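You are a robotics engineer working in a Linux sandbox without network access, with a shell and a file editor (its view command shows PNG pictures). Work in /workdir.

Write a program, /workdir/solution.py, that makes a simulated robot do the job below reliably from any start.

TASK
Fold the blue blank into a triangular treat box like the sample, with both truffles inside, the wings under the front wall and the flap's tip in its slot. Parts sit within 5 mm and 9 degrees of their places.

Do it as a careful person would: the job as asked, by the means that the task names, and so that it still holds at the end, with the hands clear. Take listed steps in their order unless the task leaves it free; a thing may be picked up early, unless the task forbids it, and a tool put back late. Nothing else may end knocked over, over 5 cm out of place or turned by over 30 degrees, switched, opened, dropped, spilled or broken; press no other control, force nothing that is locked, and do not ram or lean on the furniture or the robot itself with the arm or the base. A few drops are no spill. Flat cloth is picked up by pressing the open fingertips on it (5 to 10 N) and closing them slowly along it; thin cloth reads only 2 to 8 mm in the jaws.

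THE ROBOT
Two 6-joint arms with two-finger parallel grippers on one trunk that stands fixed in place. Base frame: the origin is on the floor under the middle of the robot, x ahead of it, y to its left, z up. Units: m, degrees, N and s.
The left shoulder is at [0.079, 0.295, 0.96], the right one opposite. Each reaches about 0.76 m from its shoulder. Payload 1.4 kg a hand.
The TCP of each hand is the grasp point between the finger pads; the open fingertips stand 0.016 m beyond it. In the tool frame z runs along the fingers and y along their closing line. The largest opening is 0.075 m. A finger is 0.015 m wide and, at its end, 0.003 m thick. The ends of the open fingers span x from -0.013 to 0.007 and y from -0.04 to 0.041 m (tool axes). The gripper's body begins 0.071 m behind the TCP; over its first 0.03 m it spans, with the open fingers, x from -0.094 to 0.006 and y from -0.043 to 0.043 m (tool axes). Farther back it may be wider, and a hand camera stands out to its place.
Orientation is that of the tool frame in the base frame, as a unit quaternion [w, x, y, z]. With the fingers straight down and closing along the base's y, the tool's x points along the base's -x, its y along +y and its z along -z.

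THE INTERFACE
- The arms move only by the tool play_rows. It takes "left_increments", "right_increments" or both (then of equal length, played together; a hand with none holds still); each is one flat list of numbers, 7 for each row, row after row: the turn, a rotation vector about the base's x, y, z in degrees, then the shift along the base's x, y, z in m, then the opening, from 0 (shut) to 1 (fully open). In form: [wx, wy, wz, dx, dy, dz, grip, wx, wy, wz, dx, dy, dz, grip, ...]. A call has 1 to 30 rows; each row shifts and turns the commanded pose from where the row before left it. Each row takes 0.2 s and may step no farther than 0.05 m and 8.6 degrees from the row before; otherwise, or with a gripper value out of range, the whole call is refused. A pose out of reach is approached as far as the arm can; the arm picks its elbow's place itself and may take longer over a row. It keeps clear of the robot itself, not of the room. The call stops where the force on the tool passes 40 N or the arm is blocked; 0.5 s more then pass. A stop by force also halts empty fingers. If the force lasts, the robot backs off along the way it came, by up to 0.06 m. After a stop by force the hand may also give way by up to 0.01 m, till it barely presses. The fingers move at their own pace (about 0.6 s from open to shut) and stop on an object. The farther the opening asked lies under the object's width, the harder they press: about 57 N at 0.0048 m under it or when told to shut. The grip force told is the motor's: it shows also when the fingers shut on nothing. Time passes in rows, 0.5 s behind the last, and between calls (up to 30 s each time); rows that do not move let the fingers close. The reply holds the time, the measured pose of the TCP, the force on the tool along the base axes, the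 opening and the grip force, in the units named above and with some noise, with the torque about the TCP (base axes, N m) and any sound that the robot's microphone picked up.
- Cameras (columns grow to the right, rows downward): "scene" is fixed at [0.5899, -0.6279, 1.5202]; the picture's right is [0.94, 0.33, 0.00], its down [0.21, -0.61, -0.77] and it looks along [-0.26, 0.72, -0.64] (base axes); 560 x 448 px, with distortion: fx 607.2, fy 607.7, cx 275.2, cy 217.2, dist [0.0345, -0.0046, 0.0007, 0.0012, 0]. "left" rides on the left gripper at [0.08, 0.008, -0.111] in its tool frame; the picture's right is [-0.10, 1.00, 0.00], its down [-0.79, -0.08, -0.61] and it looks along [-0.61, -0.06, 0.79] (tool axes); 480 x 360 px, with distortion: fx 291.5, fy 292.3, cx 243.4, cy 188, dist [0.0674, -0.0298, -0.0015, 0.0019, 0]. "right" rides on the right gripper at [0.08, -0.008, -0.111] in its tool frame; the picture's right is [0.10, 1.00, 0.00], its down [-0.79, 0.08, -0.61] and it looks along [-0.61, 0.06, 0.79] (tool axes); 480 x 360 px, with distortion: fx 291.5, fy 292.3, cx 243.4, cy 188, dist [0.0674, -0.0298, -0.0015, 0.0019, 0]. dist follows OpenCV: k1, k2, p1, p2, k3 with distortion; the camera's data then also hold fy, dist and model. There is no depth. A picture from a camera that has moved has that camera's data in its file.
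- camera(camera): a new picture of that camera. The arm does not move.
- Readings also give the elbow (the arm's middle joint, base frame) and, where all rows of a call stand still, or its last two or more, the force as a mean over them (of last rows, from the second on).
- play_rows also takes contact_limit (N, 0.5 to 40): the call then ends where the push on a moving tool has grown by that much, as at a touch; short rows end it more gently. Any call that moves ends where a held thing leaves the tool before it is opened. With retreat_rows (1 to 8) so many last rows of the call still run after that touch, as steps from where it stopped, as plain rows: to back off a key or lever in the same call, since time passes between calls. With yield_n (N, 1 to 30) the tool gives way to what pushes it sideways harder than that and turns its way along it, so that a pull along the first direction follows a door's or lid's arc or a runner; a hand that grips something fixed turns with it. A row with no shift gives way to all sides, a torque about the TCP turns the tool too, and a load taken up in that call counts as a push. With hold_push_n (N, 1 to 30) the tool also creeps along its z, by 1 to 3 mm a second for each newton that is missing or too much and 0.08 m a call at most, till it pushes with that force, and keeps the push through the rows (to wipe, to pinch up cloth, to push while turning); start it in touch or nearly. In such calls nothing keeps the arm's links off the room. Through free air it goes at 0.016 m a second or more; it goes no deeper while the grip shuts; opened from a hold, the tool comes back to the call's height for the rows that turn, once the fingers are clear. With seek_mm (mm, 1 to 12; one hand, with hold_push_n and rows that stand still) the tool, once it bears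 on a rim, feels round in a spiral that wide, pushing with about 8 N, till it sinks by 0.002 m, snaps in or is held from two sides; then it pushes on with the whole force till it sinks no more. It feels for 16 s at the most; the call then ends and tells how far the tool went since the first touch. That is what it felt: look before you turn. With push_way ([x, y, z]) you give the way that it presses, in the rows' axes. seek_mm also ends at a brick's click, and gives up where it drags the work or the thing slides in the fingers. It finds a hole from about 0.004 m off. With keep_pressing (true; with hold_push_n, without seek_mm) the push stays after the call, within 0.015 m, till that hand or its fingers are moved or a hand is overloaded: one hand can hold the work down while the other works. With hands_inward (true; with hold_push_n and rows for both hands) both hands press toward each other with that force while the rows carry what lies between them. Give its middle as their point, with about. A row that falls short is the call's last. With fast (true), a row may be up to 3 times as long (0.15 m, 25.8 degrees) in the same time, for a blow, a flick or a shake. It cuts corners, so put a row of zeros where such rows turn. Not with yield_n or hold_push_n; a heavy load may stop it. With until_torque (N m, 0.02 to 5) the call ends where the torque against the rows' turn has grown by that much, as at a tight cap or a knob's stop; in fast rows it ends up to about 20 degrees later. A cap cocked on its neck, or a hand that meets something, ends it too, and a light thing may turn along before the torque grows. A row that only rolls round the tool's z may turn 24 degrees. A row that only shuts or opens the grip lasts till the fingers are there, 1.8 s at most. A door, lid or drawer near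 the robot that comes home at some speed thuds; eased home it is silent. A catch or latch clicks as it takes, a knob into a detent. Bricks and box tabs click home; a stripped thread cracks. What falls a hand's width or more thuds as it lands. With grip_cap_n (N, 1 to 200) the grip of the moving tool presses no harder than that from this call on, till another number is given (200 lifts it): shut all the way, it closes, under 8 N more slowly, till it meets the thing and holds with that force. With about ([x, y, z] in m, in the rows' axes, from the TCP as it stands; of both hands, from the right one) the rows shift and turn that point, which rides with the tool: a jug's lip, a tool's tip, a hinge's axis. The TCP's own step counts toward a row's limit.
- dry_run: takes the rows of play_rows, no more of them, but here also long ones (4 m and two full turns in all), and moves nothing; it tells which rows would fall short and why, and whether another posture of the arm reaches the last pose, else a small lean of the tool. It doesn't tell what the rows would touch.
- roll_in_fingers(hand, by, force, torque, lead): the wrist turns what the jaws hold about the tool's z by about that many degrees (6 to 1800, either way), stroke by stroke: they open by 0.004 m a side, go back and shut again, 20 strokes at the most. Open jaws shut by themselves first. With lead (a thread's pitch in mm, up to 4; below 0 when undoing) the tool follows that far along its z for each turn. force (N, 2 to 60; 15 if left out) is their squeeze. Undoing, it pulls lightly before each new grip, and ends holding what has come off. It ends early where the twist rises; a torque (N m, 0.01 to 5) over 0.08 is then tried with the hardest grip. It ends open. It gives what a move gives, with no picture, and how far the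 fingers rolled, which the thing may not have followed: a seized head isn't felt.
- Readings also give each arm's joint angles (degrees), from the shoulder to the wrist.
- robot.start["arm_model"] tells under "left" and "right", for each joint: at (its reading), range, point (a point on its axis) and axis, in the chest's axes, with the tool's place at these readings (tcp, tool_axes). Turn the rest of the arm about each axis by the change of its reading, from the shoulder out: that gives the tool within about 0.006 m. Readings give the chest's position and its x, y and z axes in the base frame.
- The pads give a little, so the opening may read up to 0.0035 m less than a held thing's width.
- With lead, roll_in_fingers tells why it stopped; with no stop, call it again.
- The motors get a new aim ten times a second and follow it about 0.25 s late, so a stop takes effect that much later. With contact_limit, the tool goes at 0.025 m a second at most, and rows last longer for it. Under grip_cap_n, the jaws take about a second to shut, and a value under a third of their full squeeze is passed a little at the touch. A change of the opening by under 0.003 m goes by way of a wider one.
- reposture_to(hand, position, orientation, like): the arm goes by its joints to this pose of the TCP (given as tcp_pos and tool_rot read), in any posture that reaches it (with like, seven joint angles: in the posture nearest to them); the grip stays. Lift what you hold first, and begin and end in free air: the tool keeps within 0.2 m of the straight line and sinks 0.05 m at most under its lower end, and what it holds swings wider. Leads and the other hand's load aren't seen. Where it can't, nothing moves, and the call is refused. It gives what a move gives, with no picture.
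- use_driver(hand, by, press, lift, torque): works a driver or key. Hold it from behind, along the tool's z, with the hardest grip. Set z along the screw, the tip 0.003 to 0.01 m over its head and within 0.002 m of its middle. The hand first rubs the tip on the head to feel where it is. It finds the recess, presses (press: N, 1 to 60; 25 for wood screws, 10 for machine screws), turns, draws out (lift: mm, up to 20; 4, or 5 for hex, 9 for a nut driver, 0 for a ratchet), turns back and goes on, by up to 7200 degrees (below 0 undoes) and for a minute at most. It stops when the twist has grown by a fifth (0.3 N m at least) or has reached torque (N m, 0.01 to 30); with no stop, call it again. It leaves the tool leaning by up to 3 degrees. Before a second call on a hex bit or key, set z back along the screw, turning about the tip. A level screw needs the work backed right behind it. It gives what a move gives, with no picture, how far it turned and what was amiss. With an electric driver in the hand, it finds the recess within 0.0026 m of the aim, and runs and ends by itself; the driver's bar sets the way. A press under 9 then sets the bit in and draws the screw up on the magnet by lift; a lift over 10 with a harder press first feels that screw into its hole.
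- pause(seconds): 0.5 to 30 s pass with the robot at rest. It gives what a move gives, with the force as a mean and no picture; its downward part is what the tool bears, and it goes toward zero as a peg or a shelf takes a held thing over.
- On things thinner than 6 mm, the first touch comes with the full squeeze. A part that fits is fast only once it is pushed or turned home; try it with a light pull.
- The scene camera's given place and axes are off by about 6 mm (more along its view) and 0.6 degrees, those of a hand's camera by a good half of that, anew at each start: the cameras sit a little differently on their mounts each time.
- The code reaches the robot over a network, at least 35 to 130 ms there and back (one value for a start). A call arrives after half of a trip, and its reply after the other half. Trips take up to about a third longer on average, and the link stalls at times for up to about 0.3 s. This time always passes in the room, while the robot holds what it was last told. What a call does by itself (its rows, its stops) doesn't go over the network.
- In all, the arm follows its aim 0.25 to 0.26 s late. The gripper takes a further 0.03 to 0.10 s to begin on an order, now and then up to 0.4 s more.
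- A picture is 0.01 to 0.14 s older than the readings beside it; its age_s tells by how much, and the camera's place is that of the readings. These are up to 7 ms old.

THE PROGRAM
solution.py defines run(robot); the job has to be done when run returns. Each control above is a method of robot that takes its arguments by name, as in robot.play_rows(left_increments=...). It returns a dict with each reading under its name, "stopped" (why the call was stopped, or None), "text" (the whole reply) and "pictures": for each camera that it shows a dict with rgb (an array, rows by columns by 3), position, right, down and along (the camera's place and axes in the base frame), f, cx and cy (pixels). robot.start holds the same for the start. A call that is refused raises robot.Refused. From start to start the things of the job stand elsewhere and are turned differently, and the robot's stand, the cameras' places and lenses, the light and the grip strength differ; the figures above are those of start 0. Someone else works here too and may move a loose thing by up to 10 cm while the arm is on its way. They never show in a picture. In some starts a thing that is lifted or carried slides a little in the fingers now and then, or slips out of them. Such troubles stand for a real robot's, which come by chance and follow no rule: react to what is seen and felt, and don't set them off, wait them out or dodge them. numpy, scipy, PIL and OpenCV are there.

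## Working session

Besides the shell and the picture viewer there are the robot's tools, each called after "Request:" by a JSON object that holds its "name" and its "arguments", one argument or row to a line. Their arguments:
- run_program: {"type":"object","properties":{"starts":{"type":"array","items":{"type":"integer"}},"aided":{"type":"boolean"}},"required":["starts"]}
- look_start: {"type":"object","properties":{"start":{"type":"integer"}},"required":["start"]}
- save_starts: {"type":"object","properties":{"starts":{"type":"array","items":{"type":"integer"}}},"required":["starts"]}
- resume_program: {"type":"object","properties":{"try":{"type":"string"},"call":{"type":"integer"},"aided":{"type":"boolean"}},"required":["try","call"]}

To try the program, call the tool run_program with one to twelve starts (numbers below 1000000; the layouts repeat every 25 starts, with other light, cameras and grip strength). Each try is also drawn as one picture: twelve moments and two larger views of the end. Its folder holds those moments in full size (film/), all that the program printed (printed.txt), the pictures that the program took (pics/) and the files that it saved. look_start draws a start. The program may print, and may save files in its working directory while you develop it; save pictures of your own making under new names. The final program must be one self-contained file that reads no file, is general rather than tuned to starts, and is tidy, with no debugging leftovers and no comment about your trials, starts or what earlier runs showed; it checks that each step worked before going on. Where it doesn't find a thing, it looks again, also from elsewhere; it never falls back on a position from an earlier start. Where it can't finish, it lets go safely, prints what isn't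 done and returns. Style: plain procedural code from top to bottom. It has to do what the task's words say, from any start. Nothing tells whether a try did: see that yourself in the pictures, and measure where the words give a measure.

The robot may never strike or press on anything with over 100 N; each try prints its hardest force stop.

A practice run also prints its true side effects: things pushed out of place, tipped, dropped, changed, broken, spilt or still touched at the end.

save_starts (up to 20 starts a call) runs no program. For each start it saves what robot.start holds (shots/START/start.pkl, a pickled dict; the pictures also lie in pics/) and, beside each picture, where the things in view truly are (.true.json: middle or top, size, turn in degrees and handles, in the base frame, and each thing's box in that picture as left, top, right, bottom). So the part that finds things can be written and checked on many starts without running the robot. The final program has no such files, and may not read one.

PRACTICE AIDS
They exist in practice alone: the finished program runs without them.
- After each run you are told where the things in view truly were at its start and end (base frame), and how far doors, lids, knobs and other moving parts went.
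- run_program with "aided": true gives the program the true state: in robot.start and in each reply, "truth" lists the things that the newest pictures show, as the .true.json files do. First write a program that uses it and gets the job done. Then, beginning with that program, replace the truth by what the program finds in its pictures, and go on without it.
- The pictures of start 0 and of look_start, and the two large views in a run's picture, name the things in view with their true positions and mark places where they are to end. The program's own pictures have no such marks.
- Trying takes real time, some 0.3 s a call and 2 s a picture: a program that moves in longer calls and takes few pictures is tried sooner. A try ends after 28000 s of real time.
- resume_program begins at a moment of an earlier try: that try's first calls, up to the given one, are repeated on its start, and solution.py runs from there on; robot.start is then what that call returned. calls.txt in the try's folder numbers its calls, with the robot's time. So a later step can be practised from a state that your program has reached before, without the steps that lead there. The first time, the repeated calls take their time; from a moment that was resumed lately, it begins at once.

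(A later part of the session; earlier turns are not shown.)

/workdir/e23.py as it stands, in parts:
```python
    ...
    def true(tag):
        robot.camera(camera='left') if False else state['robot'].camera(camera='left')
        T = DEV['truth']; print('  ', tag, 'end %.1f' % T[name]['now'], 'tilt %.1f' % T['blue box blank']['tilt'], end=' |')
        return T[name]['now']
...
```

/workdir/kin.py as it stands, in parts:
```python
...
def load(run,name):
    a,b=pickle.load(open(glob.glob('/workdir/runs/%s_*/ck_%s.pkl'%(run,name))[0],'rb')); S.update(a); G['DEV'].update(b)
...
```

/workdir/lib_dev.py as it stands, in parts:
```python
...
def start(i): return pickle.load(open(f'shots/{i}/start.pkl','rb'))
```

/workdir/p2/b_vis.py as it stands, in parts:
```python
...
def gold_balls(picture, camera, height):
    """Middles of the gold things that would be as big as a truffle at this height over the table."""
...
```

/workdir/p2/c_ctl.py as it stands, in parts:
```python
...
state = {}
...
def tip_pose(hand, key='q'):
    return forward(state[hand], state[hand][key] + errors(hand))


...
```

Request:
{"name": "run_program", "arguments": {
  "starts": [0,1,2,4],
  "aided": true
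}}

```text
start 0: the program crashed; ended at 969 s after 572 calls; force stops 0; side effects: none; picture: runs/070_start0/film.png
truly, at the start (base frame, m): blue box blank middle [0.469, 0.188, 0.751], turned 14.0 degrees; gold truffle middle [0.432, 0.002, 0.764], turned -72.0 degrees; gold truffle middle [0.45, -0.053, 0.764], turned -72.0 degrees; blue box blank left end middle [0.402, 0.172, 0.751], turned to 0.0 degrees (shut 90.0, open 0.0); blue box blank left wing middle [0.396, 0.143, 0.751], turned to 0.0 degrees (shut 90.0, open 0.0); ruler middle [0.42, -0.43, 0.751], turned -10.0 degrees; blue box blank back middle [0.451, 0.257, 0.751], turned to 0.0 degrees (shut 120.0, open 0.0); blue box blank flap middle [0.438, 0.309, 0.751], turned to 0.0 degrees (shut 120.0, open 0.0); blue box blank tip middle [0.431, 0.339, 0.751], turned to 0.0 degrees (shut 90.0, open 0.0); blue box blank front middle [0.486, 0.121, 0.751], turned to 0.0 degrees (shut 120.0, open 0.0); blue box blank right end middle [0.536, 0.206, 0.751], turned to 0.0 degrees (shut 90.0, open 0.0); blue box blank right wing middle [0.555, 0.183, 0.751], turned to 0.0 degrees (shut 90.0, open 0.0); truffle dish middle [0.441, -0.025, 0.754], turned -72.0 degrees; kitchen scale tare button middle [0.604, -0.465, 0.769], slid to -0.0 (shut 0.0, open 0.002); base of the mint box middle [0.673, 0.243, 0.774], turned to -0.0 degrees (shut 0.0, open 19.0); right side of the mint box middle [0.677, 0.208, 0.766], turned to 0.0 degrees (shut 0.0, open 19.0)
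truly, at the end (base frame, m): blue box blank middle [0.482, 0.163, 0.751], turned -27.0 degrees; gold truffle middle [0.456, 0.187, 0.762], turned 91.0 degrees; gold truffle middle [0.5, 0.166, 0.761], turned 40.0 degrees; blue box blank front middle [0.453, 0.107, 0.769], turned to 31.7 degrees (shut 120.0, open 0.0); blue box blank left wing middle [0.44, 0.165, 0.778], turned to 84.3 degrees (shut 90.0, open 0.0); blue box blank right wing middle [0.507, 0.129, 0.778], turned to 75.0 degrees (shut 90.0, open 0.0); blue box blank left end middle [0.438, 0.186, 0.77], turned to 93.5 degrees (shut 90.0, open 0.0); blue box blank right end middle [0.525, 0.142, 0.77], turned to 93.9 degrees (shut 90.0, open 0.0); blue box blank back middle [0.507, 0.214, 0.78], turned to 52.9 degrees (shut 120.0, open 0.0); blue box blank flap middle [0.522, 0.243, 0.822], turned to -1.3 degrees (shut 120.0, open 0.0); truffle dish middle [0.43, -0.042, 0.754], turned -63.0 degrees; blue box blank tip middle [0.528, 0.254, 0.845], turned to 98.8 degrees (shut 90.0, open 0.0); finished sample box middle [0.482, 0.538, 0.782], turned -120.0 degrees; right side of the mint box middle [0.677, 0.208, 0.766], turned to 0.0 degrees (shut 0.0, open 19.0); base of the mint box middle [0.673, 0.243, 0.774], turned to -0.0 degrees (shut 0.0, open 19.0); right front gusset of the mint box middle [0.697, 0.195, 0.767], turned to 0.0 degrees (shut 0.0, open -90.0)
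truly, parts that move: blue box blank left end turns from 90 (shut) to 0 (open) degrees: 0 at the start, 0 to 167.4 on the way, 93.5 at the end; blue box blank left wing turns from 90 (shut) to 0 (open) degrees: 0 at the start, -8.4 to 156.9 on the way, 84.3 at the end; blue box blank back turns from 120 (shut) to 0 (open) degrees: 0 at the start, 0 to 105.5 on the way, 52.9 at the end; blue box blank flap turns from 120 (shut) to 0 (open) degrees: 0 at the start, -14.4 to 2 on the way, -1.3 at the end; blue box blank tip turns from 90 (shut) to 0 (open) degrees: 0 at the start, 0 to 172 on the way, 98.8 at the end; blue box blank front turns from 120 (shut) to 0 (open) degrees: 0 at the start, 0 to 66.2 on the way, 31.7 at the end; blue box blank right end turns from 90 (shut) to 0 (open) degrees: 0 at the start, 0 to 167.2 on the way, 93.9 at the end; blue box blank right wing turns from 90 (shut) to 0 (open) degrees: 0 at the start, -8.6 to 138.7 on the way, 75 at the end
 -27 
  released 465 w 32.3 f 0.1 F [-5.7 -7.2  1.6] tip [17.4  1.8 18.3] T 478 160 -27 
Lr 468 True 159/171 b1.3  j [-0.1 -0.2 -1.5] [464 160 -26] T 478 160 -27  
   inside []
   into ((15, -2), (32, 0, -90)) -2.8191804883383647
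   truffle [399.3 -17.6 764. ] [array([397.5, -19.1, 764. ])] (9, 0, 0) [array([418., -16., 764.]), array([495., 162., 761.])]
   truffle [397.5 -19.1 764. ] [array([397.9, -20.6, 764. ])] (9, 0, 0) [array([418., -16., 764.]), array([495., 162., 761.])]
  around 484 w 39.1 f 0.0 F [ 3.   2.4 -0.8] tip [  18.3 -194.9    7.1] T 478 160 -27 
  gripped 486 w 24.2 f 6.3 F [2.8 3.6 0.1] tip [  18.  -195.     7.2] T 478 160 -27 
Lr 489 True 147/157 b1.2  j [ 2.2 -1.4  1.8] [464 160 -26] T 478 160 -27  
  over 495 w 24.2 f 6.1 F [1.6 1.9 2.3] tip [12.8  2.7 35. ] T 478 160 -27 
  down 497 w 24.4 f 5.4 F [-7.1 -7.5  3.5] tip [17.   7.6 26. ] T 482 163 -27 
  released 499 w 32.4 f 0.1 F [-2.8 -3.5  2.1] tip [17.2  7.6 22.1] T 482 163 -27 
Lr 502 True 173/173 b1.2  j [-2.2 -2.2 -1.2] [464 160 -26] T 482 163 -27  
   inside []
   into ((15, -2), (32, 0, -90)) -2.6728557497030776
putting the truffles in: no truffle is to be seen
Lr 519 True 178/178 b1.1  j [ 0.1  0.4 -0.7] [464 160 -26] T 482 163 -27  
   into ((15, -2), (32, 0, -90)) -2.428514324604947
putting the truffles in: no truffle is to be seen
Lr 538 True 162/163 b1.5  j [ 2.9 -1.4 -0.4] [462 164 -26] T 482 163 -27  
   into ((15, -2), (32, 0, -90)) -2.5695223104334275
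putting the truffles in: no truffle is to be seen
Lr 555 True 163/163 b1.5  j [-4.   0.6  0. ] [466 162 -26] T 482 163 -27  
   into ((15, -2), (32, 0, -90)) -2.5710452031985085
putting the truffles in: no truffle is to be seen
Lr 572 True 162/162 b1.6  j [ 1.9  0.3 -0.1] [464 163 -26] T 482 163 -27  
Traceback (most recent call last):
  File "solution.py", line 1625, in run
    fold_box()
    ~~~~~~~~^^
  File "solution.py", line 1524, in fold_box
    fold_on()
    ~~~~~~~^^
  File "solution.py", line 1542, in fold_on
    insist('putting the truffles in', lambda: len(state['inside']) >= 2, fill, 6, 'right')
    ~~~~~~^^^^^^^^^^^^^^^^^^^^^^^^^^^^^^^^^^^^^^^^^^^^^^^^^^^^^^^^^^^^^^^^^^^^^^^^^^^^^^^^
  File "solution.py", line 1388, in insist
    raise Trouble(what)
<run_path>.Trouble: putting the truffles in

start 1: the program ran to its end; ended at 728 s after 468 calls; force stops 1, the hardest at 40 N; side effects: none; picture: runs/070_start1/film.png
truly, at the start (base frame, m): blue box blank middle [0.524, 0.085, 0.751], turned 20.0 degrees; gold truffle middle [0.521, -0.147, 0.764], turned -111.0 degrees; gold truffle middle [0.518, -0.2, 0.764], turned 156.0 degrees; blue box blank left end middle [0.459, 0.062, 0.751], turned to 0.0 degrees (shut 90.0, open 0.0); blue box blank left wing middle [0.456, 0.033, 0.751], turned to 0.0 degrees (shut 90.0, open 0.0); blue box blank flap middle [0.482, 0.202, 0.751], turned to 0.0 degrees (shut 120.0, open 0.0); blue box blank tip middle [0.472, 0.232, 0.751], turned to 0.0 degrees (shut 90.0, open 0.0); blue box blank back middle [0.5, 0.152, 0.751], turned to 0.0 degrees (shut 120.0, open 0.0); blue box blank front middle [0.547, 0.02, 0.751], turned to 0.0 degrees (shut 120.0, open 0.0); blue box blank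 right end middle [0.589, 0.109, 0.751], turned to 0.0 degrees (shut 90.0, open 0.0); blue box blank right wing middle [0.611, 0.088, 0.751], turned to 0.0 degrees (shut 90.0, open 0.0); ruler middle [0.52, -0.58, 0.751], turned -10.0 degrees; truffle dish middle [0.511, -0.174, 0.754], turned -111.0 degrees; finished sample box middle [0.576, 0.419, 0.782], turned -93.0 degrees
truly, at the end (base frame, m): blue box blank middle [0.488, 0.079, 0.751], turned -30.0 degrees; ruler middle [0.52, -0.58, 0.751], turned -10.0 degrees; truffle dish middle [0.511, -0.174, 0.754], turned -111.0 degrees; blue box blank left end middle [0.445, 0.104, 0.77], turned to 91.6 degrees (shut 90.0, open 0.0); blue box blank back middle [0.496, 0.093, 0.782], turned to 120.5 degrees (shut 120.0, open 0.0); blue box blank flap middle [0.483, 0.07, 0.798], turned to 120.8 degrees (shut 120.0, open 0.0); blue box blank front middle [0.479, 0.063, 0.78], turned to 120.4 degrees (shut 120.0, open 0.0)
truly, parts that move: blue box blank left end turns from 90 (shut) to 0 (open) degrees: 0 at the start, 0 to 166.2 on the way, 91.6 at the end; blue box blank left wing turns from 90 (shut) to 0 (open) degrees: 0 at the start, -3.3 to 155.5 on the way, 89 at the end; blue box blank flap turns from 120 (shut) to 0 (open) degrees: 0 at the start, -17.6 to 120.8 on the way, 120.8 at the end; blue box blank tip turns from 90 (shut) to 0 (open) degrees: 0 at the start, 0 to 172 on the way, 98.1 at the end; blue box blank back turns from 120 (shut) to 0 (open) degrees: 0 at the start, 0 to 120.6 on the way, 120.5 at the end; blue box blank front turns from 120 (shut) to 0 (open) degrees: 0 at the start, 0 to 120.4 on the way, 120.4 at the end; blue box blank right end turns from 90 (shut) to 0 (open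) degrees: 0 at the start, 0 to 166.6 on the way, 91.1 at the end; blue box blank right wing turns from 90 (shut) to 0 (open) degrees: 0 at the start, -5 to 153.3 on the way, 89.2 at the end
 -12, 60)) -4.032889375554001
   truffle [ 501.6 -197.1  764. ] [array([ 500.4, -199.9,  764. ])] (9, 0, 0) [array([484.,  65., 761.]), array([ 518., -200.,  764.])]
   truffle [ 500.4 -199.9  764. ] [array([ 501.1, -200.2,  764. ])] (9, 0, 0) [array([484.,  65., 761.]), array([ 518., -200.,  764.])]
  around 411 w 38.8 f 0.2 F [ 6.6  1.3 -0.7] tip [ 159.3 -228.3   10.3] T 478 75 -27 
  gripped 413 w 24.1 f 5.6 F [5.5 1.2 0.2] tip [ 158.9 -228.    10.3] T 478 75 -27 
Lr 416 True 127/145 b1.1 x2 j [ 0.3 -1.6  0.1] [466  77 -27] T 478 75 -27  
  over 422 w 24.1 f 5.4 F [ 6.4  7.  -1.3] tip [-8.5 -8.2 28.8] T 478 75 -27 
  down 424 w 24.1 f 5.6 F [ 0.7 -0.5  4.9] tip [-15.7  -2.5  12.8] T 478 75 -27 
  released 426 w 32.3 f 0.1 F [0.3 0.2 3. ] tip [-15.7  -2.1  12.5] T 478 75 -27 
Lr 429 True 156/156 b0.9  j [ 0.1  1.1 -0.8] [466  77 -27] T 478 75 -27  
   inside [array([-5.6,  0.9, 11. ]), array([13.7, -4.9, 11. ])]
CHECKPOINT filled 429
Lr 432 True 128/145 b2.0  j [-0.6  0.7  1.2] [466  78 -27] T 478 75 -27  
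Ll 435 True 103/103 b1.6  j [-1.9 -1.1  0.9] [466  78 -27] T 478 75 -27  
  before 443 w 0.0 f 40.4 F [ 6.1 -1.1 -0.7] tip [84.3  2.1 70.3] T 478 75 -27 
  pushed L [ 6.6  2.7 90.7] [ 8.9  0.  96.2] R [56.4 -0.   9.7] 445 w 75.1 f 0.0 F [-4.2 -4.7  0.9] tip [60.9  0.4  6.4] T 481 77 -28 front=32 back=90 flap=-2
  pushed L [-4.7  0.7 67. ] [-3.6  0.  69.9] R [46.7 -0.  20.1] 447 w 75.1 f 0.1 F [-0.4 -1.7 -3. ] tip [48.   0.  17.8] T 483 82 -28 t2 front=43 back=104
  pushed L [-13.   -0.5  53.7] [-7.7  0.  44.4] R [24.1 -0.  32.9] 449 w 75.1 f 0.0 F [-5.7 -5.5  2.3] tip [21.9  0.4 36.7] T 486 86 -28 front=64 back=120
  pushed L [-16.7  -4.7  49.1] [-11.1   0.   34.3] R [-1.2 -0.  35.8] 451 w 75.1 f 0.0 F [-6.4 -5.9  1.5] tip [-3.8  1.2 39.1] T 486 83 -28 front=90
  pushed L [-25.4  -2.4  45.2] [-17.4   0.   31.6] R [-14.6  -0.   31.2] 453 w 75.1 f 0.0 F [-7.1 -6.6  1.6] tip [-19.5   0.9  38.3] T 479 73 -28 front=120 Rwing=89 Lwing=89
  spread 455 w 57.8 f 0.1 F [10.6  3.   0.7] tip [-40.3  -2.6  57.3] T 480 72 -30 flap=29
  flap 457 w 33.3 f 0.0 F [8.6 1.9 2.5] tip [-36.3  -4.9  48.9] T 484 73 -29 front=118 flap=90 Rwing=88 Lwing=87
  home 459 w 30.3 f 0.2 F [8.8 0.3 0.6] tip [-29.   -6.1  43.8] T 487 76 -30 front=119 flap=116
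   !! 460 heard: click
  home 461 w 28.6 f 9.1 F [-1.7  4.5  4.1] tip [-28.6  -4.   39.8] T 487 77 -30 front=120 flap=121 Rwing=89 Lwing=89
Ll 467 True 62/65 b1.7  j [-5.3 -9.3 -0.9] [474  82 -30] T 488 79 -30  ERR front-17 flap+7

start 2: the program crashed; ended at 847 s after 520 calls; force stops 0; side effects: none; picture: runs/070_start2/film.png
truly, at the start (base frame, m): blue box blank middle [0.497, 0.161, 0.751], turned -24.0 degrees; gold truffle middle [0.423, -0.058, 0.764], turned -75.0 degrees; gold truffle middle [0.436, -0.099, 0.764], turned -81.0 degrees; ruler middle [0.42, -0.48, 0.751], turned -10.0 degrees; finished sample box middle [0.509, 0.51, 0.782], turned -70.0 degrees; kitchen scale tare button middle [0.604, -0.515, 0.769], slid to -0.0 (shut 0.0, open 0.002); blue box blank left end middle [0.434, 0.189, 0.751], turned to 0.0 degrees (shut 90.0, open 0.0); blue box blank left wing middle [0.411, 0.171, 0.751], turned to 0.0 degrees (shut 90.0, open 0.0); blue box blank tip middle [0.561, 0.303, 0.751], turned to 0.0 degrees (shut 90.0, open 0.0); blue box blank flap middle [0.548, 0.274, 0.751], turned to 0.0 degrees (shut 120.0, open 0.0); long blue card offcut middle [0.611, 0.471, 0.75], its own corners [[0.585, 0.523, 0.75], [0.61, 0.433, 0.75], [0.636, 0.456, 0.75], [0.636, 0.456, 0.75]], 100% lying open; blue box blank back middle [0.526, 0.226, 0.751], turned to 0.0 degrees (shut 120.0, open 0.0)
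truly, at the end (base frame, m): blue box blank middle [0.486, 0.155, 0.751], turned -21.0 degrees; gold truffle middle [0.457, 0.153, 0.762], turned 112.0 degrees; gold truffle middle [0.51, 0.155, 0.761], turned -5.0 degrees; blue box blank left wing middle [0.443, 0.151, 0.778], turned to 80.6 degrees (shut 90.0, open 0.0); blue box blank front middle [0.464, 0.094, 0.768], turned to 30.8 degrees (shut 120.0, open 0.0); blue box blank left end middle [0.44, 0.172, 0.77], turned to 91.8 degrees (shut 90.0, open 0.0); blue box blank right wing middle [0.516, 0.123, 0.779], turned to 78.5 degrees (shut 90.0, open 0.0); blue box blank right end middle [0.533, 0.138, 0.77], turned to 91.4 degrees (shut 90.0, open 0.0); blue box blank back middle [0.506, 0.208, 0.78], turned to 52.8 degrees (shut 120.0, open 0.0); blue box blank flap middle [0.517, 0.238, 0.822], turned to -1.2 degrees (shut 120.0, open 0.0); blue box blank tip middle [0.522, 0.25, 0.845], turned to 95.5 degrees (shut 90.0, open 0.0); truffle dish middle [0.431, -0.071, 0.754], turned -81.0 degrees; finished sample box middle [0.509, 0.51, 0.782], turned -70.0 degrees; right side of the mint box middle [0.677, 0.158, 0.766], turned to 0.0 degrees (shut 0.0, open 19.0); base of the mint box middle [0.673, 0.193, 0.774], turned to -0.0 degrees (shut 0.0, open 19.0); front of the mint box middle [0.696, 0.171, 0.78], turned to -0.0 degrees (shut 0.0, open 19.0)
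truly, parts that move: kitchen scale tare button slides from 0 (shut) to 2 (open) mm: -0 at the start, -0 to -0 on the way, -0 at the end; blue box blank left end turns from 90 (shut) to 0 (open) degrees: 0 at the start, -0.1 to 165.1 on the way, 91.8 at the end; blue box blank left wing turns from 90 (shut) to 0 (open) degrees: 0 at the start, -0.3 to 154.8 on the way, 80.6 at the end; blue box blank tip turns from 90 (shut) to 0 (open) degrees: 0 at the start, 0 to 172 on the way, 95.5 at the end; blue box blank flap turns from 120 (shut) to 0 (open) degrees: 0 at the start, -10.4 to 1.8 on the way, -1.2 at the end; blue box blank back turns from 120 (shut) to 0 (open) degrees: 0 at the start, 0 to 105.3 on the way, 52.8 at the end; blue box blank front turns from 120 (shut) to 0 (open) degrees: 0 at the start, 0 to 64.6 on the way, 30.8 at the end; blue box blank right end turns from 90 (shut) to 0 (open) degrees: 0 at the start, -0.1 to 166 on the way, 91.4 at the end
eased 419 w 32.2 f 0.0 F [-6.2 -6.2  2.6] tip [20.1 -5.3 18.1] T 486 155 -21 
Lr 422 True 177/177 b1.6  j [-0.7  0.5 -0.6] [483 163 -19] T 486 155 -21  
   inside []
   into ((15, -8), (36, 0, -105)) -3.4386001681510834
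   truffle [423.1 -53.2 764. ] [array([421.3, -53.5, 764. ])] (9, 0, 0) [array([423., -58., 764.]), array([501., 152., 761.])]
   truffle [421.3 -53.5 764. ] [array([420.6, -52.4, 764. ])] (9, 0, 0) [array([423., -58., 764.]), array([501., 152., 761.])]
  around 434 w 39.0 f 0.0 F [-5.9 -3.7  1.2] tip [  10.5 -225.4    7.4] T 486 155 -21 
  gripped 436 w 24.4 f 2.7 F [-6.  -3.6  1.2] tip [  10.  -226.1    7.3] T 486 155 -21 
Lr 439 True 150/159 b1.2  j [ 0.8 -0.9  0.4] [483 163 -19] T 486 155 -21  
  over 445 w 24.4 f 3.0 F [ 3.5  4.9 -1. ] tip [11.9 -8.  30.5] T 486 155 -21 
  down 447 w 24.4 f 3.5 F [-5.  -5.2  3.8] tip [20.7 -1.1 26.2] T 486 155 -21 
  released 449 w 32.5 f 0.0 F [-6.7 -5.6  1.8] tip [21.  -2.9 20.4] T 486 155 -21 
Lr 452 True 184/185 b1.4  j [-0.5  0.4 -0.4] [483 163 -19] T 486 155 -21  
   inside []
   into ((15, -8), (36, 0, -105)) -3.4305317344706054
putting the truffles in: no truffle is to be seen
Lr 469 True 171/173 b1.0  j [ 0.8 -0.3 -0.6] [482 164 -19] T 486 155 -21  
   into ((15, -8), (36, 0, -105)) -3.280477368947629
putting the truffles in: no truffle is to be seen
Lr 486 True 167/170 b1.4  j [ 0.8 -0.4 -0.1] [482 166 -19] T 486 155 -21  
   into ((15, -8), (36, 0, -105)) -3.3477947565402815
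putting the truffles in: no truffle is to be seen
Lr 503 True 171/174 b1.6  j [ 0.2  0.  -0.1] [482 166 -19] T 486 155 -21  
   into ((15, -8), (36, 0, -105)) -3.3001964724408026
putting the truffles in: no truffle is to be seen
Lr 520 True 176/177 b1.5  j [-1.2  0.2 -0.2] [483 166 -19] T 486 155 -21  
Traceback (most recent call last):
  File "solution.py", line 1625, in run
    fold_box()
    ~~~~~~~~^^
  File "solution.py", line 1524, in fold_box
    fold_on()
    ~~~~~~~^^
  File "solution.py", line 1542, in fold_on
    insist('putting the truffles in', lambda: len(state['inside']) >= 2, fill, 6, 'right')
    ~~~~~~^^^^^^^^^^^^^^^^^^^^^^^^^^^^^^^^^^^^^^^^^^^^^^^^^^^^^^^^^^^^^^^^^^^^^^^^^^^^^^^^
  File "solution.py", line 1388, in insist
    raise Trouble(what)
<run_path>.Trouble: putting the truffles in

start 4: the program crashed; ended at 661 s after 411 calls; force stops 0; side effects: none; picture: runs/070_start4/film.png
truly, at the start (base frame, m): blue box blank middle [0.534, 0.086, 0.751], turned 8.0 degrees; gold truffle middle [0.479, -0.157, 0.764], turned 42.0 degrees; gold truffle middle [0.48, -0.214, 0.764], turned -42.0 degrees; ruler middle [0.47, -0.58, 0.751], turned -10.0 degrees; finished sample box middle [0.583, 0.406, 0.782], turned -86.0 degrees; blue box blank tip middle [0.512, 0.24, 0.751], turned to 0.0 degrees (shut 90.0, open 0.0); kitchen scale tare button middle [0.654, -0.615, 0.769], slid to -0.0 (shut 0.0, open 0.002); blue box blank flap middle [0.516, 0.209, 0.751], turned to 0.0 degrees (shut 120.0, open 0.0)
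truly, at the end (base frame, m): blue box blank flap middle [0.477, 0.091, 0.798], turned to 120.8 degrees (shut 120.0, open 0.0); blue box blank front middle [0.473, 0.084, 0.78], turned to 120.4 degrees (shut 120.0, open 0.0); blue box blank back middle [0.489, 0.114, 0.782], turned to 120.5 degrees (shut 120.0, open 0.0); blue box blank left end middle [0.439, 0.124, 0.77], turned to 93.4 degrees (shut 90.0, open 0.0); blue box blank right end middle [0.525, 0.076, 0.77], turned to 91.9 degrees (shut 90.0, open 0.0); ruler middle [0.47, -0.58, 0.751], turned -10.0 degrees; base of the mint box middle [0.723, 0.093, 0.774], turned to -0.0 degrees (shut 0.0, open 19.0); truffle dish middle [0.468, -0.172, 0.754], turned -85.0 degrees; right side of the mint box middle [0.727, 0.058, 0.766], turned to 0.0 degrees (shut 0.0, open 19.0); front of the mint box middle [0.746, 0.071, 0.78], turned to -0.0 degrees (shut 0.0, open 19.0); taped front base flap of the blue box middle [0.749, 0.161, 0.77], turned to 0.1 degrees (shut 90.0, open 0.0); right front gusset of the mint box middle [0.747, 0.045, 0.767], turned to 0.0 degrees (shut 0.0, open -90.0); right back gusset of the mint box middle [0.743, 0.048, 0.75], turned to -0.1 degrees (shut 0.0, open 90.0); lid flap of the mint box middle [0.759, 0.066, 0.77], turned to -0.0 degrees (shut 0.0, open 130.0); back base flap of the blue box middle [0.749, 0.194, 0.754], turned to -0.1 degrees (shut 90.0, open 0.0); finished sample box middle [0.583, 0.406, 0.782], turned -86.0 degrees
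truly, parts that move: blue box blank tip turns from 90 (shut) to 0 (open) degrees: 0 at the start, 0 to 172 on the way, 92.8 at the end; kitchen scale tare button slides from 0 (shut) to 2 (open) mm: -0 at the start, -0 to -0 on the way, -0 at the end; blue box blank flap turns from 120 (shut) to 0 (open) degrees: 0 at the start, -12.7 to 120.8 on the way, 120.8 at the end; blue box blank left end turns from 90 (shut) to 0 (open) degrees: 0 at the start, 0 to 166 on the way, 93.4 at the end; blue box blank back turns from 120 (shut) to 0 (open) degrees: 0 at the start, 0 to 120.6 on the way, 120.5 at the end; blue box blank left wing turns from 90 (shut) to 0 (open) degrees: 0 at the start, -2.7 to 155.6 on the way, 88.1 at the end; blue box blank front turns from 120 (shut) to 0 (open) degrees: 0 at the start, 0 to 120.4 on the way, 120.4 at the end; blue box blank right end turns from 90 (shut) to 0 (open) degrees: 0 at the start, 0 to 165.7 on the way, 91.9 at the end
  14.3] T 470 94 -26 
Lr 374 True 179/179 b0.9  j [-0.2  0.7 -2.5] [474  91 -27] T 470 94 -26  
   inside [array([-6.2, -1.6, 11. ]), array([11.6, -1.6, 11. ])]
CHECKPOINT filled 374
Lr 377 True 136/142 b2.2  j [-1.4  1.9  1.2] [474  92 -27] T 470 94 -26  
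Ll 380 True 100/101 b1.5  j [-1.4  0.9  0.3] [474  91 -27] T 470 94 -26  
  before 387 w 0.0 f 42.0 F [-0.3  0.  -3. ] tip [86.3  0.6 71.9] T 470 94 -26 
  pushed L [10.  -0.1 93. ] [ 8.9  0.  96.2] R [56.4 -0.   9.7] 389 w 75.0 f 0.1 F [-4.6 -4.4  2.1] tip [58.8  1.2  9.4] T 474 96 -27 front=33 back=87 flap=2
  pushed L [ 0.3  1.3 64.6] [-3.6  0.  69.9] R [46.7 -0.  20.1] 391 w 75.0 f 0.1 F [ 0.6 -1.4 -3.1] tip [48.7  1.2 19.6] T 474 101 -26 t1 front=41 back=100
  pushed L [-8.6 -0.3 47.7] [-7.7  0.  44.4] R [24.1 -0.  32.9] 393 w 75.0 f 0.1 F [-4.2 -5.9  1.8] tip [21.6  1.9 39.2] T 479 107 -26 front=61 back=120
  pushed L [-12.8  -2.1  44.8] [-11.1   0.   34.3] R [-1.2 -0.  35.8] 395 w 75.0 f 0.1 F [-5.6 -5.8  1.3] tip [-6.3  1.1 42.4] T 479 104 -26 front=90
  pushed L [-22.1  -1.4  39.5] [-17.4   0.   31.6] R [-14.6  -0.   31.2] 397 w 75.0 f 0.0 F [-5.5 -7.   1.4] tip [-23.2   1.6  43.3] T 473 93 -26 front=119 Rwing=88 Lwing=87
  spread 399 w 58.5 f 0.0 F [ 8.7  4.2 -0.3] tip [-38.5  -0.   57.4] T 473 91 -27 flap=22
  flap 401 w 33.4 f 0.1 F [6.9 2.2 1.8] tip [-35.5  -3.   47.9] T 477 94 -27 flap=89
  home 403 w 30.4 f 0.2 F [ 7.6  0.5 -0.3] tip [-28.6  -3.5  41.9] T 479 97 -28 flap=115
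   STOP 404 stopped in row 4 (left hand): the held thing left the tool; the comman 0.0271 0.0
   !! 404 heard: click
shutting the box: the arm was stopped in row 4 (left hand): the held thing left the tool; the commanded pose is now the measured one
Ll 411 True 67/85 b1.8 x2 j [ -5.1 -13.6  -0.3] [484  99 -30] T 481 100 -29 front=120 flap=121 Rwing=89 Lwing=88 ERR front-22 flap-125
Traceback (most recent call last):
  File "solution.py", line 1625, in run
    fold_box()
    ~~~~~~~~^^
  File "solution.py", line 1524, in fold_box
    fold_on()
    ~~~~~~~^^
  File "solution.py", line 1544, in fold_on
    insist('shutting the box', is_shut, shut_box, 1)
    ~~~~~~^^^^^^^^^^^^^^^^^^^^^^^^^^^^^^^^^^^^^^^^^^
  File "solution.py", line 1388, in insist
    raise Trouble(what)
<run_path>.Trouble: shutting the box
```

```bash
cd /workdir; cut -c1-150 runs/070_start0/printed.txt | grep -v '^  [a-z]' | head -90
```

```text
Ll 5 True 135/135 b36.6  j [ 0.4 -9.3 -2. ] [461 179  14] T 469 188 14  
Ll 7 True 141/142 b2.3  j [ 2.1 -0.1  1.1] [458 180  14] T 469 188 14  
Ll 9 True 136/136 b2.5  j [-2.1 -3.  -0.6] [457 182  14] T 469 188 14  
CHECKPOINT found 9
Ll 11 True 205/205 b2.4  j [ 1.1 -1.4  1.6] [458 181  14] T 469 188 14  
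Ll 14 True 155/155 b1.9  j [ 1.8  5.2 -0.7] [453 140  48] T 466 150 49  
Ll 16 True 78/78 b2.1  j [ 1.3  0.8 -0.8] [454 140  48] T 466 150 49  
Ll 19 True 161/161 b1.9  j [-25.1   1.3  -0.7] [481 176  52] T 492 183 52  
Ll 21 True 110/110 b1.5  j [ 2.1 -1.   0.7] [480 176  52] T 492 183 52  
Ll 34 True 152/153 b1.8  j [ 3.1  0.5 -0.7] [478 173  52] T 489 179 52  
Ll 36 True 105/105 b1.8  j [ 0.9 -0.7  0.4] [477 174  52] T 489 179 52  
Ll 49 True 152/153 b1.9  j [ 2.2  0.5 -0.1] [476 172  52] T 488 177 53  
Ll 51 True 106/107 b1.8  j [ 1.3 -0.3  0.4] [475 172  52] T 488 177 53  
Ll 64 True 153/154 b1.9  j [ 3.8  0.2 -0.3] [473 169  52] T 484 173 53  
Ll 66 True 106/106 b1.8  j [1.5 0.3 0.1] [472 168  52] T 484 173 53  
Ll 79 True 154/155 b1.8  j [-0.5 -4.3 -0.7] [469 171  53] T 481 175 54 Lend=26 
Ll 81 True 111/112 b1.6  j [-1.4 -2.2  1.5] [467 172  53] T 481 175 54  
   STOP 93 stopped in row 2 (left hand): the held thing left the tool; the comman 0.0455 0.2
folding the ends: the arm was stopped in row 2 (left hand): the held thing left the tool; the commanded pose is now the measured one
Ll 98 True 153/153 b1.5  j [ 1.9 -0.2 -0.5] [466 170  53] T 480 175 53 Rend=26 
Ll 100 True 78/78 b2.7  j [ 1.   1.3 -0.6] [466 169  53] T 480 175 53  
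Ll 103 True 149/150 b2.0  j [ 5.9 -3.6  0.2] [468 174  56] T 479 179 57  
Ll 105 True 100/102 b3.1  j [ 1.2 -0.9  0.6] [466 175  56] T 479 179 57  
Ll 120 True 150/150 b2.2  j [10.7  5.6  0.4] [465 163  55] T 478 166 55 Lend=77 
Ll 122 True 123/123 b2.5  j [ 1.3 -0.3  0.5] [464 163  55] T 478 166 55  
Ll 137 True 146/148 b2.1  j [-0.8  0.6 -0.3] [465 162  53] T 478 165 53 Rend=75 
Ll 139 True 150/151 b1.0  j [ 2.2  1.  -0.1] [465 162  53] T 478 165 53  
Ll 151 True 132/134 b0.9  j [-1.8 -0.6 -0.9] [465 163  53] T 476 164 53 Lend=86 
Ll 153 True 139/140 b1.0  j [ 0.1 -0.4  1.3] [465 163  53] T 476 164 53  
Ll 165 True 128/128 b0.9  j [ 0.4  0.1 -1.3] [464 162  53] T 477 166 53 Rend=88 
Ll 167 True 141/143 b1.1  j [ 1.1 -0.4  0.7] [464 162  53] T 477 166 53  
Ll 178 True 110/112 b1.0  j [-2.3 -0.9 -0.8] [465 164  53] T 476 166 53 Lend=94 Lwing=0 
Ll 180 True 108/109 b1.2  j [-0.2 -0.2  0.9] [465 164  53] T 476 166 53  
Ll 192 True 103/103 b1.1  j [ 4.9  1.1 -0.9] [463 160  53] T 475 164 53 Rend=95 Rwing=0 
CHECKPOINT ends 192
Ll 194 True 99/103 b1.9  j [ 1.  -0.3  0.5] [463 160  53] T 475 164 53  
Ll 207 True 131/136 b1.9 x2 j [-3.9  7.9  1.3] [461 190 125] T 472 191 125  
Ll 209 True 115/118 b1.9  j [ 0.1  1.2 -0.6] [461 190 125] T 472 191 125  
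Ll 225 True 130/130 b1.8  j [ -1.5 -13.8  -1.2] [449 183 118] T 459 185 118 front=1 Rend=95 Rwing=75 
Ll 227 True 84/85 b1.3  j [ 2.  -2.1  0.4] [448 183 118] T 459 185 118  
Ll 240 True 130/132 b1.5  j [4.2 9.9 0.8] [456 171  17] T 468 171 17  
Ll 242 True 70/78 b1.8  j [-0.7  0.7 -0.5] [455 171  17] T 468 171 17  
Ll 257 True 136/137 b1.9  j [-2.2  1.4 -0.7] [456 165   5] T 470 165 5 back=1 Lwing=84 
CHECKPOINT wings 257
Ll 259 True 117/118 b1.9  j [-1.4 -0.2  1. ] [457 165   5] T 470 165 5  
Ll 270 True 185/186 b1.9  j [ 2.6  8.3 -1.1] [450 147 -26] T 464 146 -26 Lend=94 
Ll 272 True 131/131 b1.6  j [0.2 1.  0.7] [451 146 -26] T 464 146 -26  
   STOP 281 stopped in row 6 (left hand): the held thing left the tool; the comman 0.0 40.9
raising the back: the arm was stopped in row 6 (left hand): the held thing left the tool; the commanded pose is now the measured one
Ll 286 False 20/143 b7.6 x2 j [0. 0. 0.] [451 146 -26] T 516 236 -35 Lend=94 Lwing=84 
Ll 288 False 119/184 b7.8 x2 j [0. 0. 0.] [451 146 -26] T 516 236 -35  
Ll 290 True 164/166 b1.9  j [  10.8 -114.8    0.3] [503 239 -35] T 516 236 -35  ERR Lend-11
Ll 292 True 118/118 b3.4  j [-0.3  1.4  0.7] [504 238 -35] T 516 236 -35  ERR Lend-11
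raising the back: the fingers missed the left end
Ll 305 True 162/164 b1.7  j [-0.9  6.9  0.6] [500 232 -30] T 514 232 -31  ERR Lwing-12
Ll 307 True 118/118 b1.6  j [ 0.7 -0.9  0.1] [500 233 -30] T 514 232 -31  
Ll 320 True 151/151 b2.7  j [-0.9 -0.  -2. ] [456 153 -25] T 471 153 -25 Lend=94 
Ll 322 True 124/124 b1.7  j [0.2 0.6 0.5] [457 152 -25] T 471 153 -25  
Ll 334 True 137/139 b1.7  j [0.4 2.1 1. ] [455 151 -26] T 468 148 -26 back=22 
Ll 336 True 77/77 b3.4  j [0.9 1.9 0. ] [455 150 -26] T 468 148 -26  
Ll 342 True 81/82 b1.8  j [-0.4  0.7  0. ] [455 150 -26] T 468 148 -26  
Ll 357 True 108/110 b3.0  j [-3.  -6.   0.4] [460 153 -25] T 474 151 -26 back=19 tip=67 
Ll 358 True 107/108 b0.9  j [ 0.1 -0.1  0.2] [460 154 -25] T 474 151 -26  
Ll 360 True 64/65 b1.5  j [-0.5  0.  -0.2] [460 154 -25] T 474 151 -26  
Ll 372 True 88/89 b1.7  j [-0.1 -0.8 -0.9] [459 155 -25] T 474 152 -26 tip=100 
Ll 373 True 99/99 b0.9  j [ 0.  -0.1  0. ] [459 155 -26] T 474 152 -26  
CHECKPOINT tip 373
Ll 375 True 118/118 b2.5  j [0.7 0.8 0. ] [459 156 -26] T 474 152 -26  
Ll 387 True 162/163 b1.6  j [-0.9 -7.5 -1.6] [464 159 -41] T 479 158 -41 front=32 Lend=94 
CHECKPOINT front 387
Ll 389 True 119/119 b1.5  j [ 1.4 -0.4  0.8] [464 160 -41] T 479 158 -41  
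Ll 401 True 177/177 b1.5  j [-5.  -7.5 -0.8] [464 156 -26] T 479 157 -26  
Lr 404 True 180/182 b35.0  j [ -3.5 -20.1 -11.3] [464 157 -26] T 479 157 -26  
Lr 406 True 140/150 b2.1  j [-6.  -4.8 -1.8] [465 160 -25] T 479 157 -26  
Lr 408 True 120/120 b8.6 x2 j [ 7.1 12.9 20. ] [461 163 -26] T 479 157 -26  
Lr 410 False 51/125 b10.0 x2 j [0. 0. 0.] [461 163 -26] T 479 157 -26  
Lr 412 True 137/138 b8.4 x2 j [ -5.6 -11.1 -17. ] [460 162 -25] T 479 157 -26  
Lr 414 True 110/112 b2.9  j [-3.5  1.2 -1.5] [460 160 -26] T 479 157 -26  
Ll 423 True 82/82 b9.8  j [-4.2 -0.   0.3] [464 158 -26] T 479 157 -26  
Ll 437 True 180/182 b3.1  j [ 1.6 -3.7 -0.3] [465 160 -25] T 478 158 -26 back=53 flap=-1 tip=99 
CHECKPOINT back 437
Lr 440 True 165/167 b3.7  j [2.9 2.7 1.3] [464 160 -26] T 478 158 -26  
   inside []
   into ((15, -2), (32, 0, -90)) -3.2030169207037407
   truffle [427.8 -66.7 764. ] [array([425., -70., 764.])] (9, 0, 0) [array([418., -16., 764.]), array([444., -67., 764.])]
   truffle [425. -70. 764.] [array([424.2, -71.3, 764. ])] (9, 0, 0) [array([418., -16., 764.]), array([444., -67., 764.])]
Lr 458 True 143/153 b1.4  j [-0.2 -1.8  0.5] [464 160 -26] T 478 158 -26  
Lr 468 True 159/171 b1.3  j [-0.1 -0.2 -1.5] [464 160 -26] T 478 160 -27  
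   inside []
   into ((15, -2), (32, 0, -90)) -2.8191804883383647
```

```bash
cd /workdir; ls runs/070_start0 | head -5; python - <<'E'
import cv2,numpy as np
ims=[cv2.imread(f) for f in ('runs/070_start0/fit_468.jpg','runs/070_start0/fit_502.jpg','runs/070_start2/fit_422.jpg','runs/070_start2/fit_452.jpg')]
ims=[cv2.resize(i,None,fx=.7,fy=.7,interpolation=cv2.INTER_AREA) for i in ims]
cv2.imwrite('a.png',np.vstack([np.hstack(ims[:2]),np.hstack(ims[2:])]))
E
```

```text
calls.txt
ck_back.pkl
ck_ends.pkl
ck_found.pkl
ck_front.pkl
```

View /workdir/a.png

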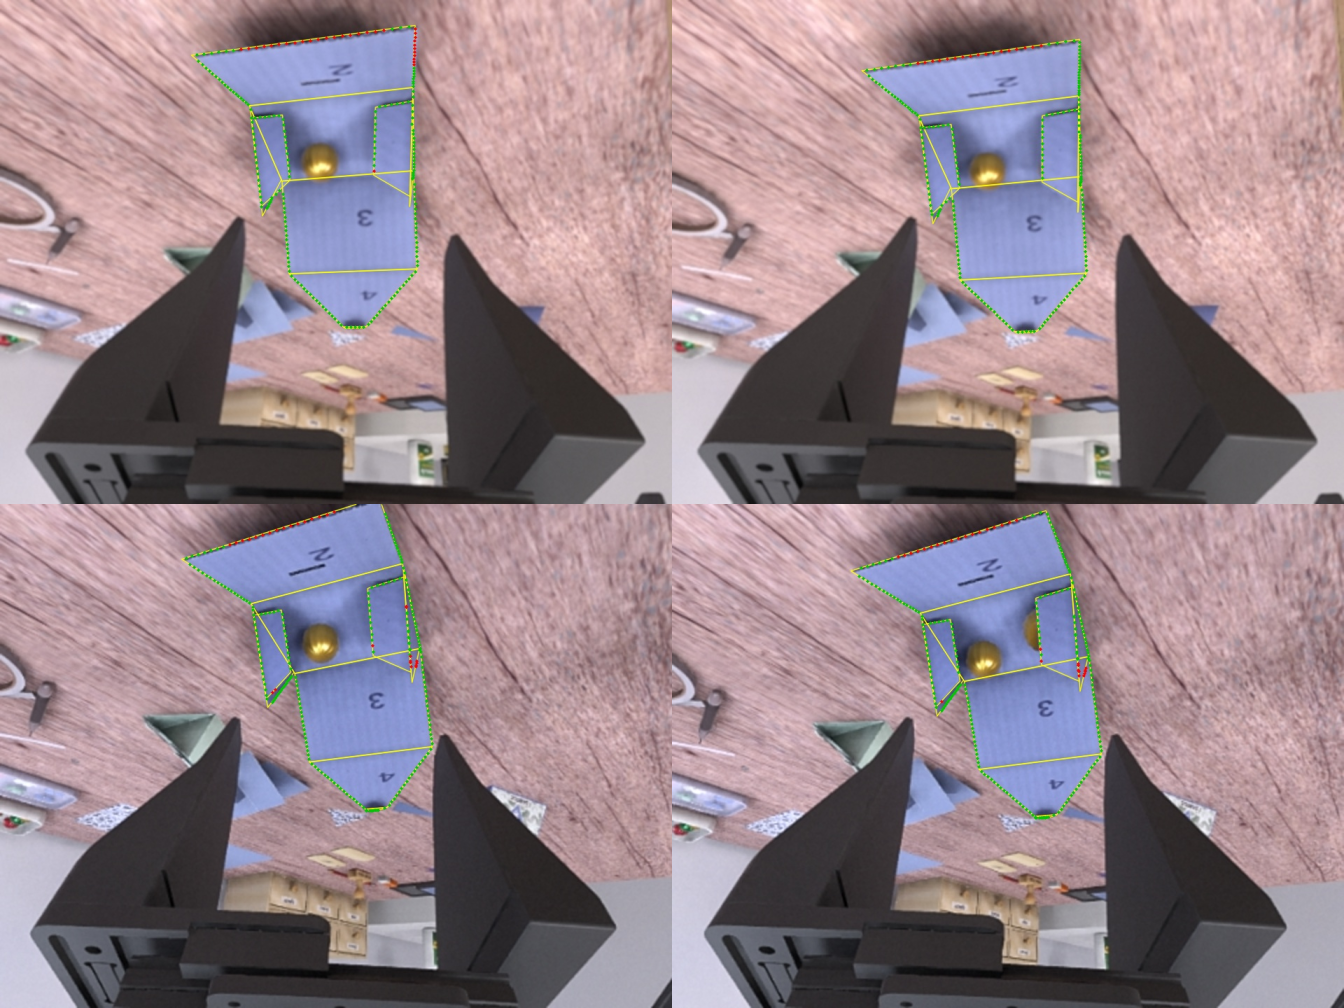

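```bash
cd /workdir; cat lib_dev.py | head -30; cat > gb.py <<'E'
import sys,gzip,pickle,glob,numpy as np,cv2
exec(open('p2/a_geom.py').read()+open('p2/b_vis.py').read()+open('p2/c_ctl.py').read())
np.set_printoptions(precision=2,suppress=True)
for run,call in (('070_start0',468),('070_start2',422),('070_start1',429),('070_start4',374)):
    hand,before,pic,truth=pickle.load(gzip.open('runs/%s/look_%03d.pkl'%(run,call)))
    state.update(before); p=pic['right']; cam=tip_pose('right')@state['right']['mount']
    rgb = cv2.GaussianBlur(p['rgb'].astype(np.float32), (0, 0), 0.7)
    gold = (rgb[..., 1] - rgb[..., 2]) / (rgb.sum(2) + 30)
    print(run,gold_balls(p,cam,11), np.percentile(gold,[5,50,95,99.9]), (gold>0.11).sum(), np.percentile(gold[gold>.11],[25,50,75]))
    cv2.imwrite('g_%s.png'%run,np.hstack([p['rgb'][40:200,150:330,::-1],cv2.cvtColor(np.clip(gold*800+60,0,255).astype(np.uint8),cv2.COLOR_GRAY2BGR)[40:200,150:330]]))
ims=[cv2.resize(cv2.imread(f),None,fx=1.7,fy=1.7) for f in sorted(glob.glob('g_070*.png'))]
cv2.imwrite('a.png',np.vstack([np.hstack(ims[:2]),np.hstack(ims[2:])]))
E
python gb.py
```

```text
import pickle,json,numpy as np,glob
def truth(i):
    T=[]
    for c in ['scene','left','right']:
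        for t in json.load(open(f'shots/{i}/pics/000_{c}.true.json'))['things']:
            t=dict(t); t.pop('box',None)
            if t not in T: T.append(t)
    return T
def start(i): return pickle.load(open(f'shots/{i}/start.pkl','rb'))
070_start0 [] [-0.1  -0.    0.01  0.17] 475 [0.14 0.16 0.18]
070_start2 [] [-0.11 -0.02 -0.    0.17] 415 [0.14 0.16 0.18]
070_start1 [array([460.76,  79.84, 761.  ]), array([475.35,  65.88, 761.  ])] [-0.1  -0.    0.06  0.21] 1098 [0.16 0.18 0.2 ]
070_start4 [array([468.87,  92.97, 761.  ]), array([485.17,  84.89, 761.  ])] [-0.1  -0.    0.06  0.2 ] 1048 [0.15 0.18 0.2 ]
```

View /workdir/a.png

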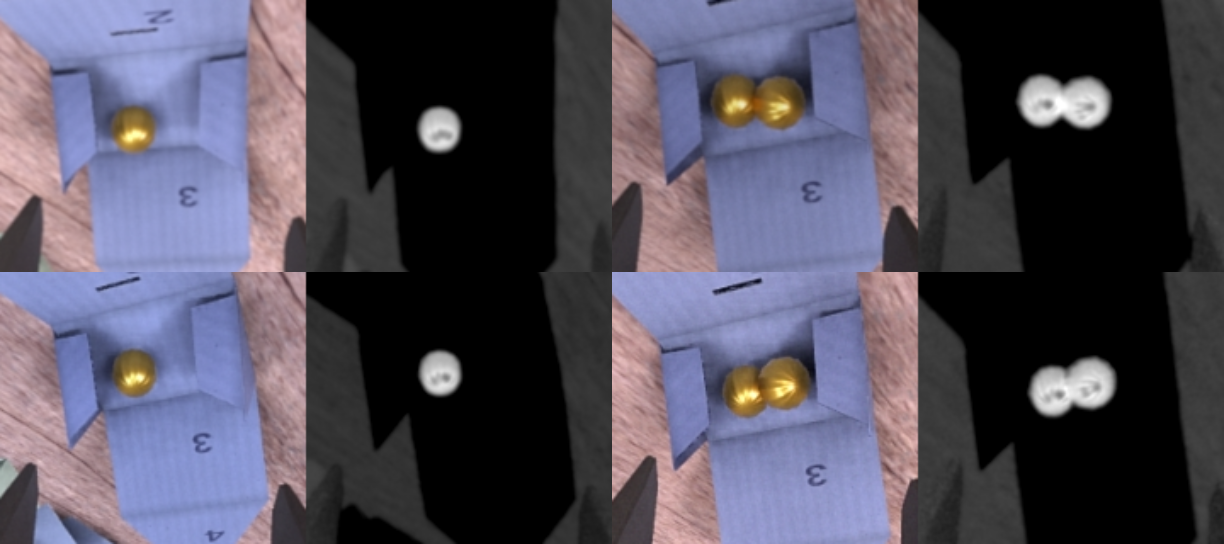

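```bash
cd /workdir; ls shots | wc -l; cat > gb2.py <<'E'
import sys,pickle,glob,json,os,numpy as np,cv2
exec(open('p2/a_geom.py').read()+open('p2/b_vis.py').read())
from lib_dev import *
np.set_printoptions(precision=2,suppress=True)
rows=[]
for i in sorted(map(int,os.listdir('shots'))):
    s=start(i)
    for c in ('right','left'):
        p=s['pictures'][c]; T=json.load(open(f'shots/{i}/pics/000_{c}.true.json'))['things']
        rgb = cv2.GaussianBlur(p['rgb'].astype(np.float32), (0, 0), 0.7)
        gold = (rgb[..., 1] - rgb[..., 2]) / (rgb.sum(2) + 30)
        v=[]
        for t in T:
            if t['name']=='gold truffle':
                l,tp,r,b=map(int,t['box']); g=gold[max(0,tp-8):b+8,max(0,l-8):r+8]
                if (g>.1).sum()>60: v.append(np.percentile(g[g>.11],75))
        rows.append((np.median(gold[:200]),np.percentile(gold[:200],95),i,c,v))
for r in sorted(rows):
    if r[4]: print('%.3f %.3f'%r[:2],r[2],r[3],np.array(r[4]))
a=np.array([r[:2] for r in rows]); print(a.min(0),a.max(0))
E
python gb2.py
```

```text
40Traceback (most recent call last):
  File "/workdir/gb2.py", line 15, in <module>
    l,tp,r,b=map(int,t['box']); g=gold[max(0,tp-8):b+8,max(0,l-8):r+8]
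                     ~^^^^^^^
KeyError: 'box'
```

```bash
cd /workdir; sed -i "s/if t\['name'\]=='gold truffle':/if t['name']=='gold truffle' and 'box' in t:/" gb2.py; python gb2.py
```

```text
-0.007 0.003 32 right [0.22 0.22]
-0.005 0.049 22 left [0.18 0.19]
-0.000 0.053 17 left [0.2  0.21]
0.000 0.059 21 right [0.2 0.2]
0.001 0.061 7 right [0.2 0.2]
0.002 0.059 7 left [0.21 0.21]
0.004 0.062 6 right [0.21]
0.007 0.061 20 right [0.21 0.21]
0.007 0.058 0 left [0.21 0.21]
0.007 0.054 10 left [0.21 0.21]
0.007 0.063 6 left [0.21 0.22]
0.007 0.064 14 left [0.21 0.21]
0.008 0.069 16 right [0.21 0.21]
0.009 0.021 27 left [0.21 0.21]
0.009 0.067 13 left [0.21 0.21]
0.009 0.060 25 left [0.21 0.21]
0.009 0.069 19 right [0.22 0.22]
0.010 0.054 17 right [0.21 0.2 ]
0.010 0.073 38 left [0.19 0.19]
0.012 0.068 20 left [0.22 0.22]
0.012 0.057 5 left [0.2 0.2]
0.013 0.069 19 left [0.22 0.22]
0.013 0.070 31 left [0.21 0.21]
0.016 0.063 30 left [0.2 0.2]
0.017 0.061 8 left [0.2 0.2]
0.019 0.039 18 right [0.19 0.19]
0.019 0.064 4 right [0.21]
0.022 0.045 23 right [0.2]
0.024 0.062 34 right [0.21 0.21]
0.027 0.053 22 right [0.2]
0.030 0.049 5 right [0.2 0.2]
0.033 0.052 36 right [0.19 0.19]
0.033 0.077 28 right [0.21 0.21]
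0.035 0.076 15 left [0.21 0.22]
0.038 0.071 33 left [0.21 0.21]
0.039 0.051 12 right [0.19 0.2 ]
0.039 0.061 29 right [0.2  0.19]
0.041 0.050 26 right [0.19 0.18]
0.041 0.055 35 right [0.19 0.19]
0.043 0.055 37 right [0.19 0.2 ]
0.044 0.058 30 right [0.21 0.21]
0.044 0.062 1 left [0.21 0.21]
0.044 0.059 24 right [0.21]
0.044 0.058 11 right [0.2 0.2]
0.047 0.065 8 right [0.21]
0.048 0.070 13 right [0.21]
0.050 0.062 31 right [0.21]
0.051 0.062 1 right [0.2 0.2]
0.053 0.065 10 right [0.21 0.21]
0.055 0.073 33 right [0.22]
0.069 0.079 15 right [0.21 0.21]
[-0.01  0.  ] [0.07 0.09]
```

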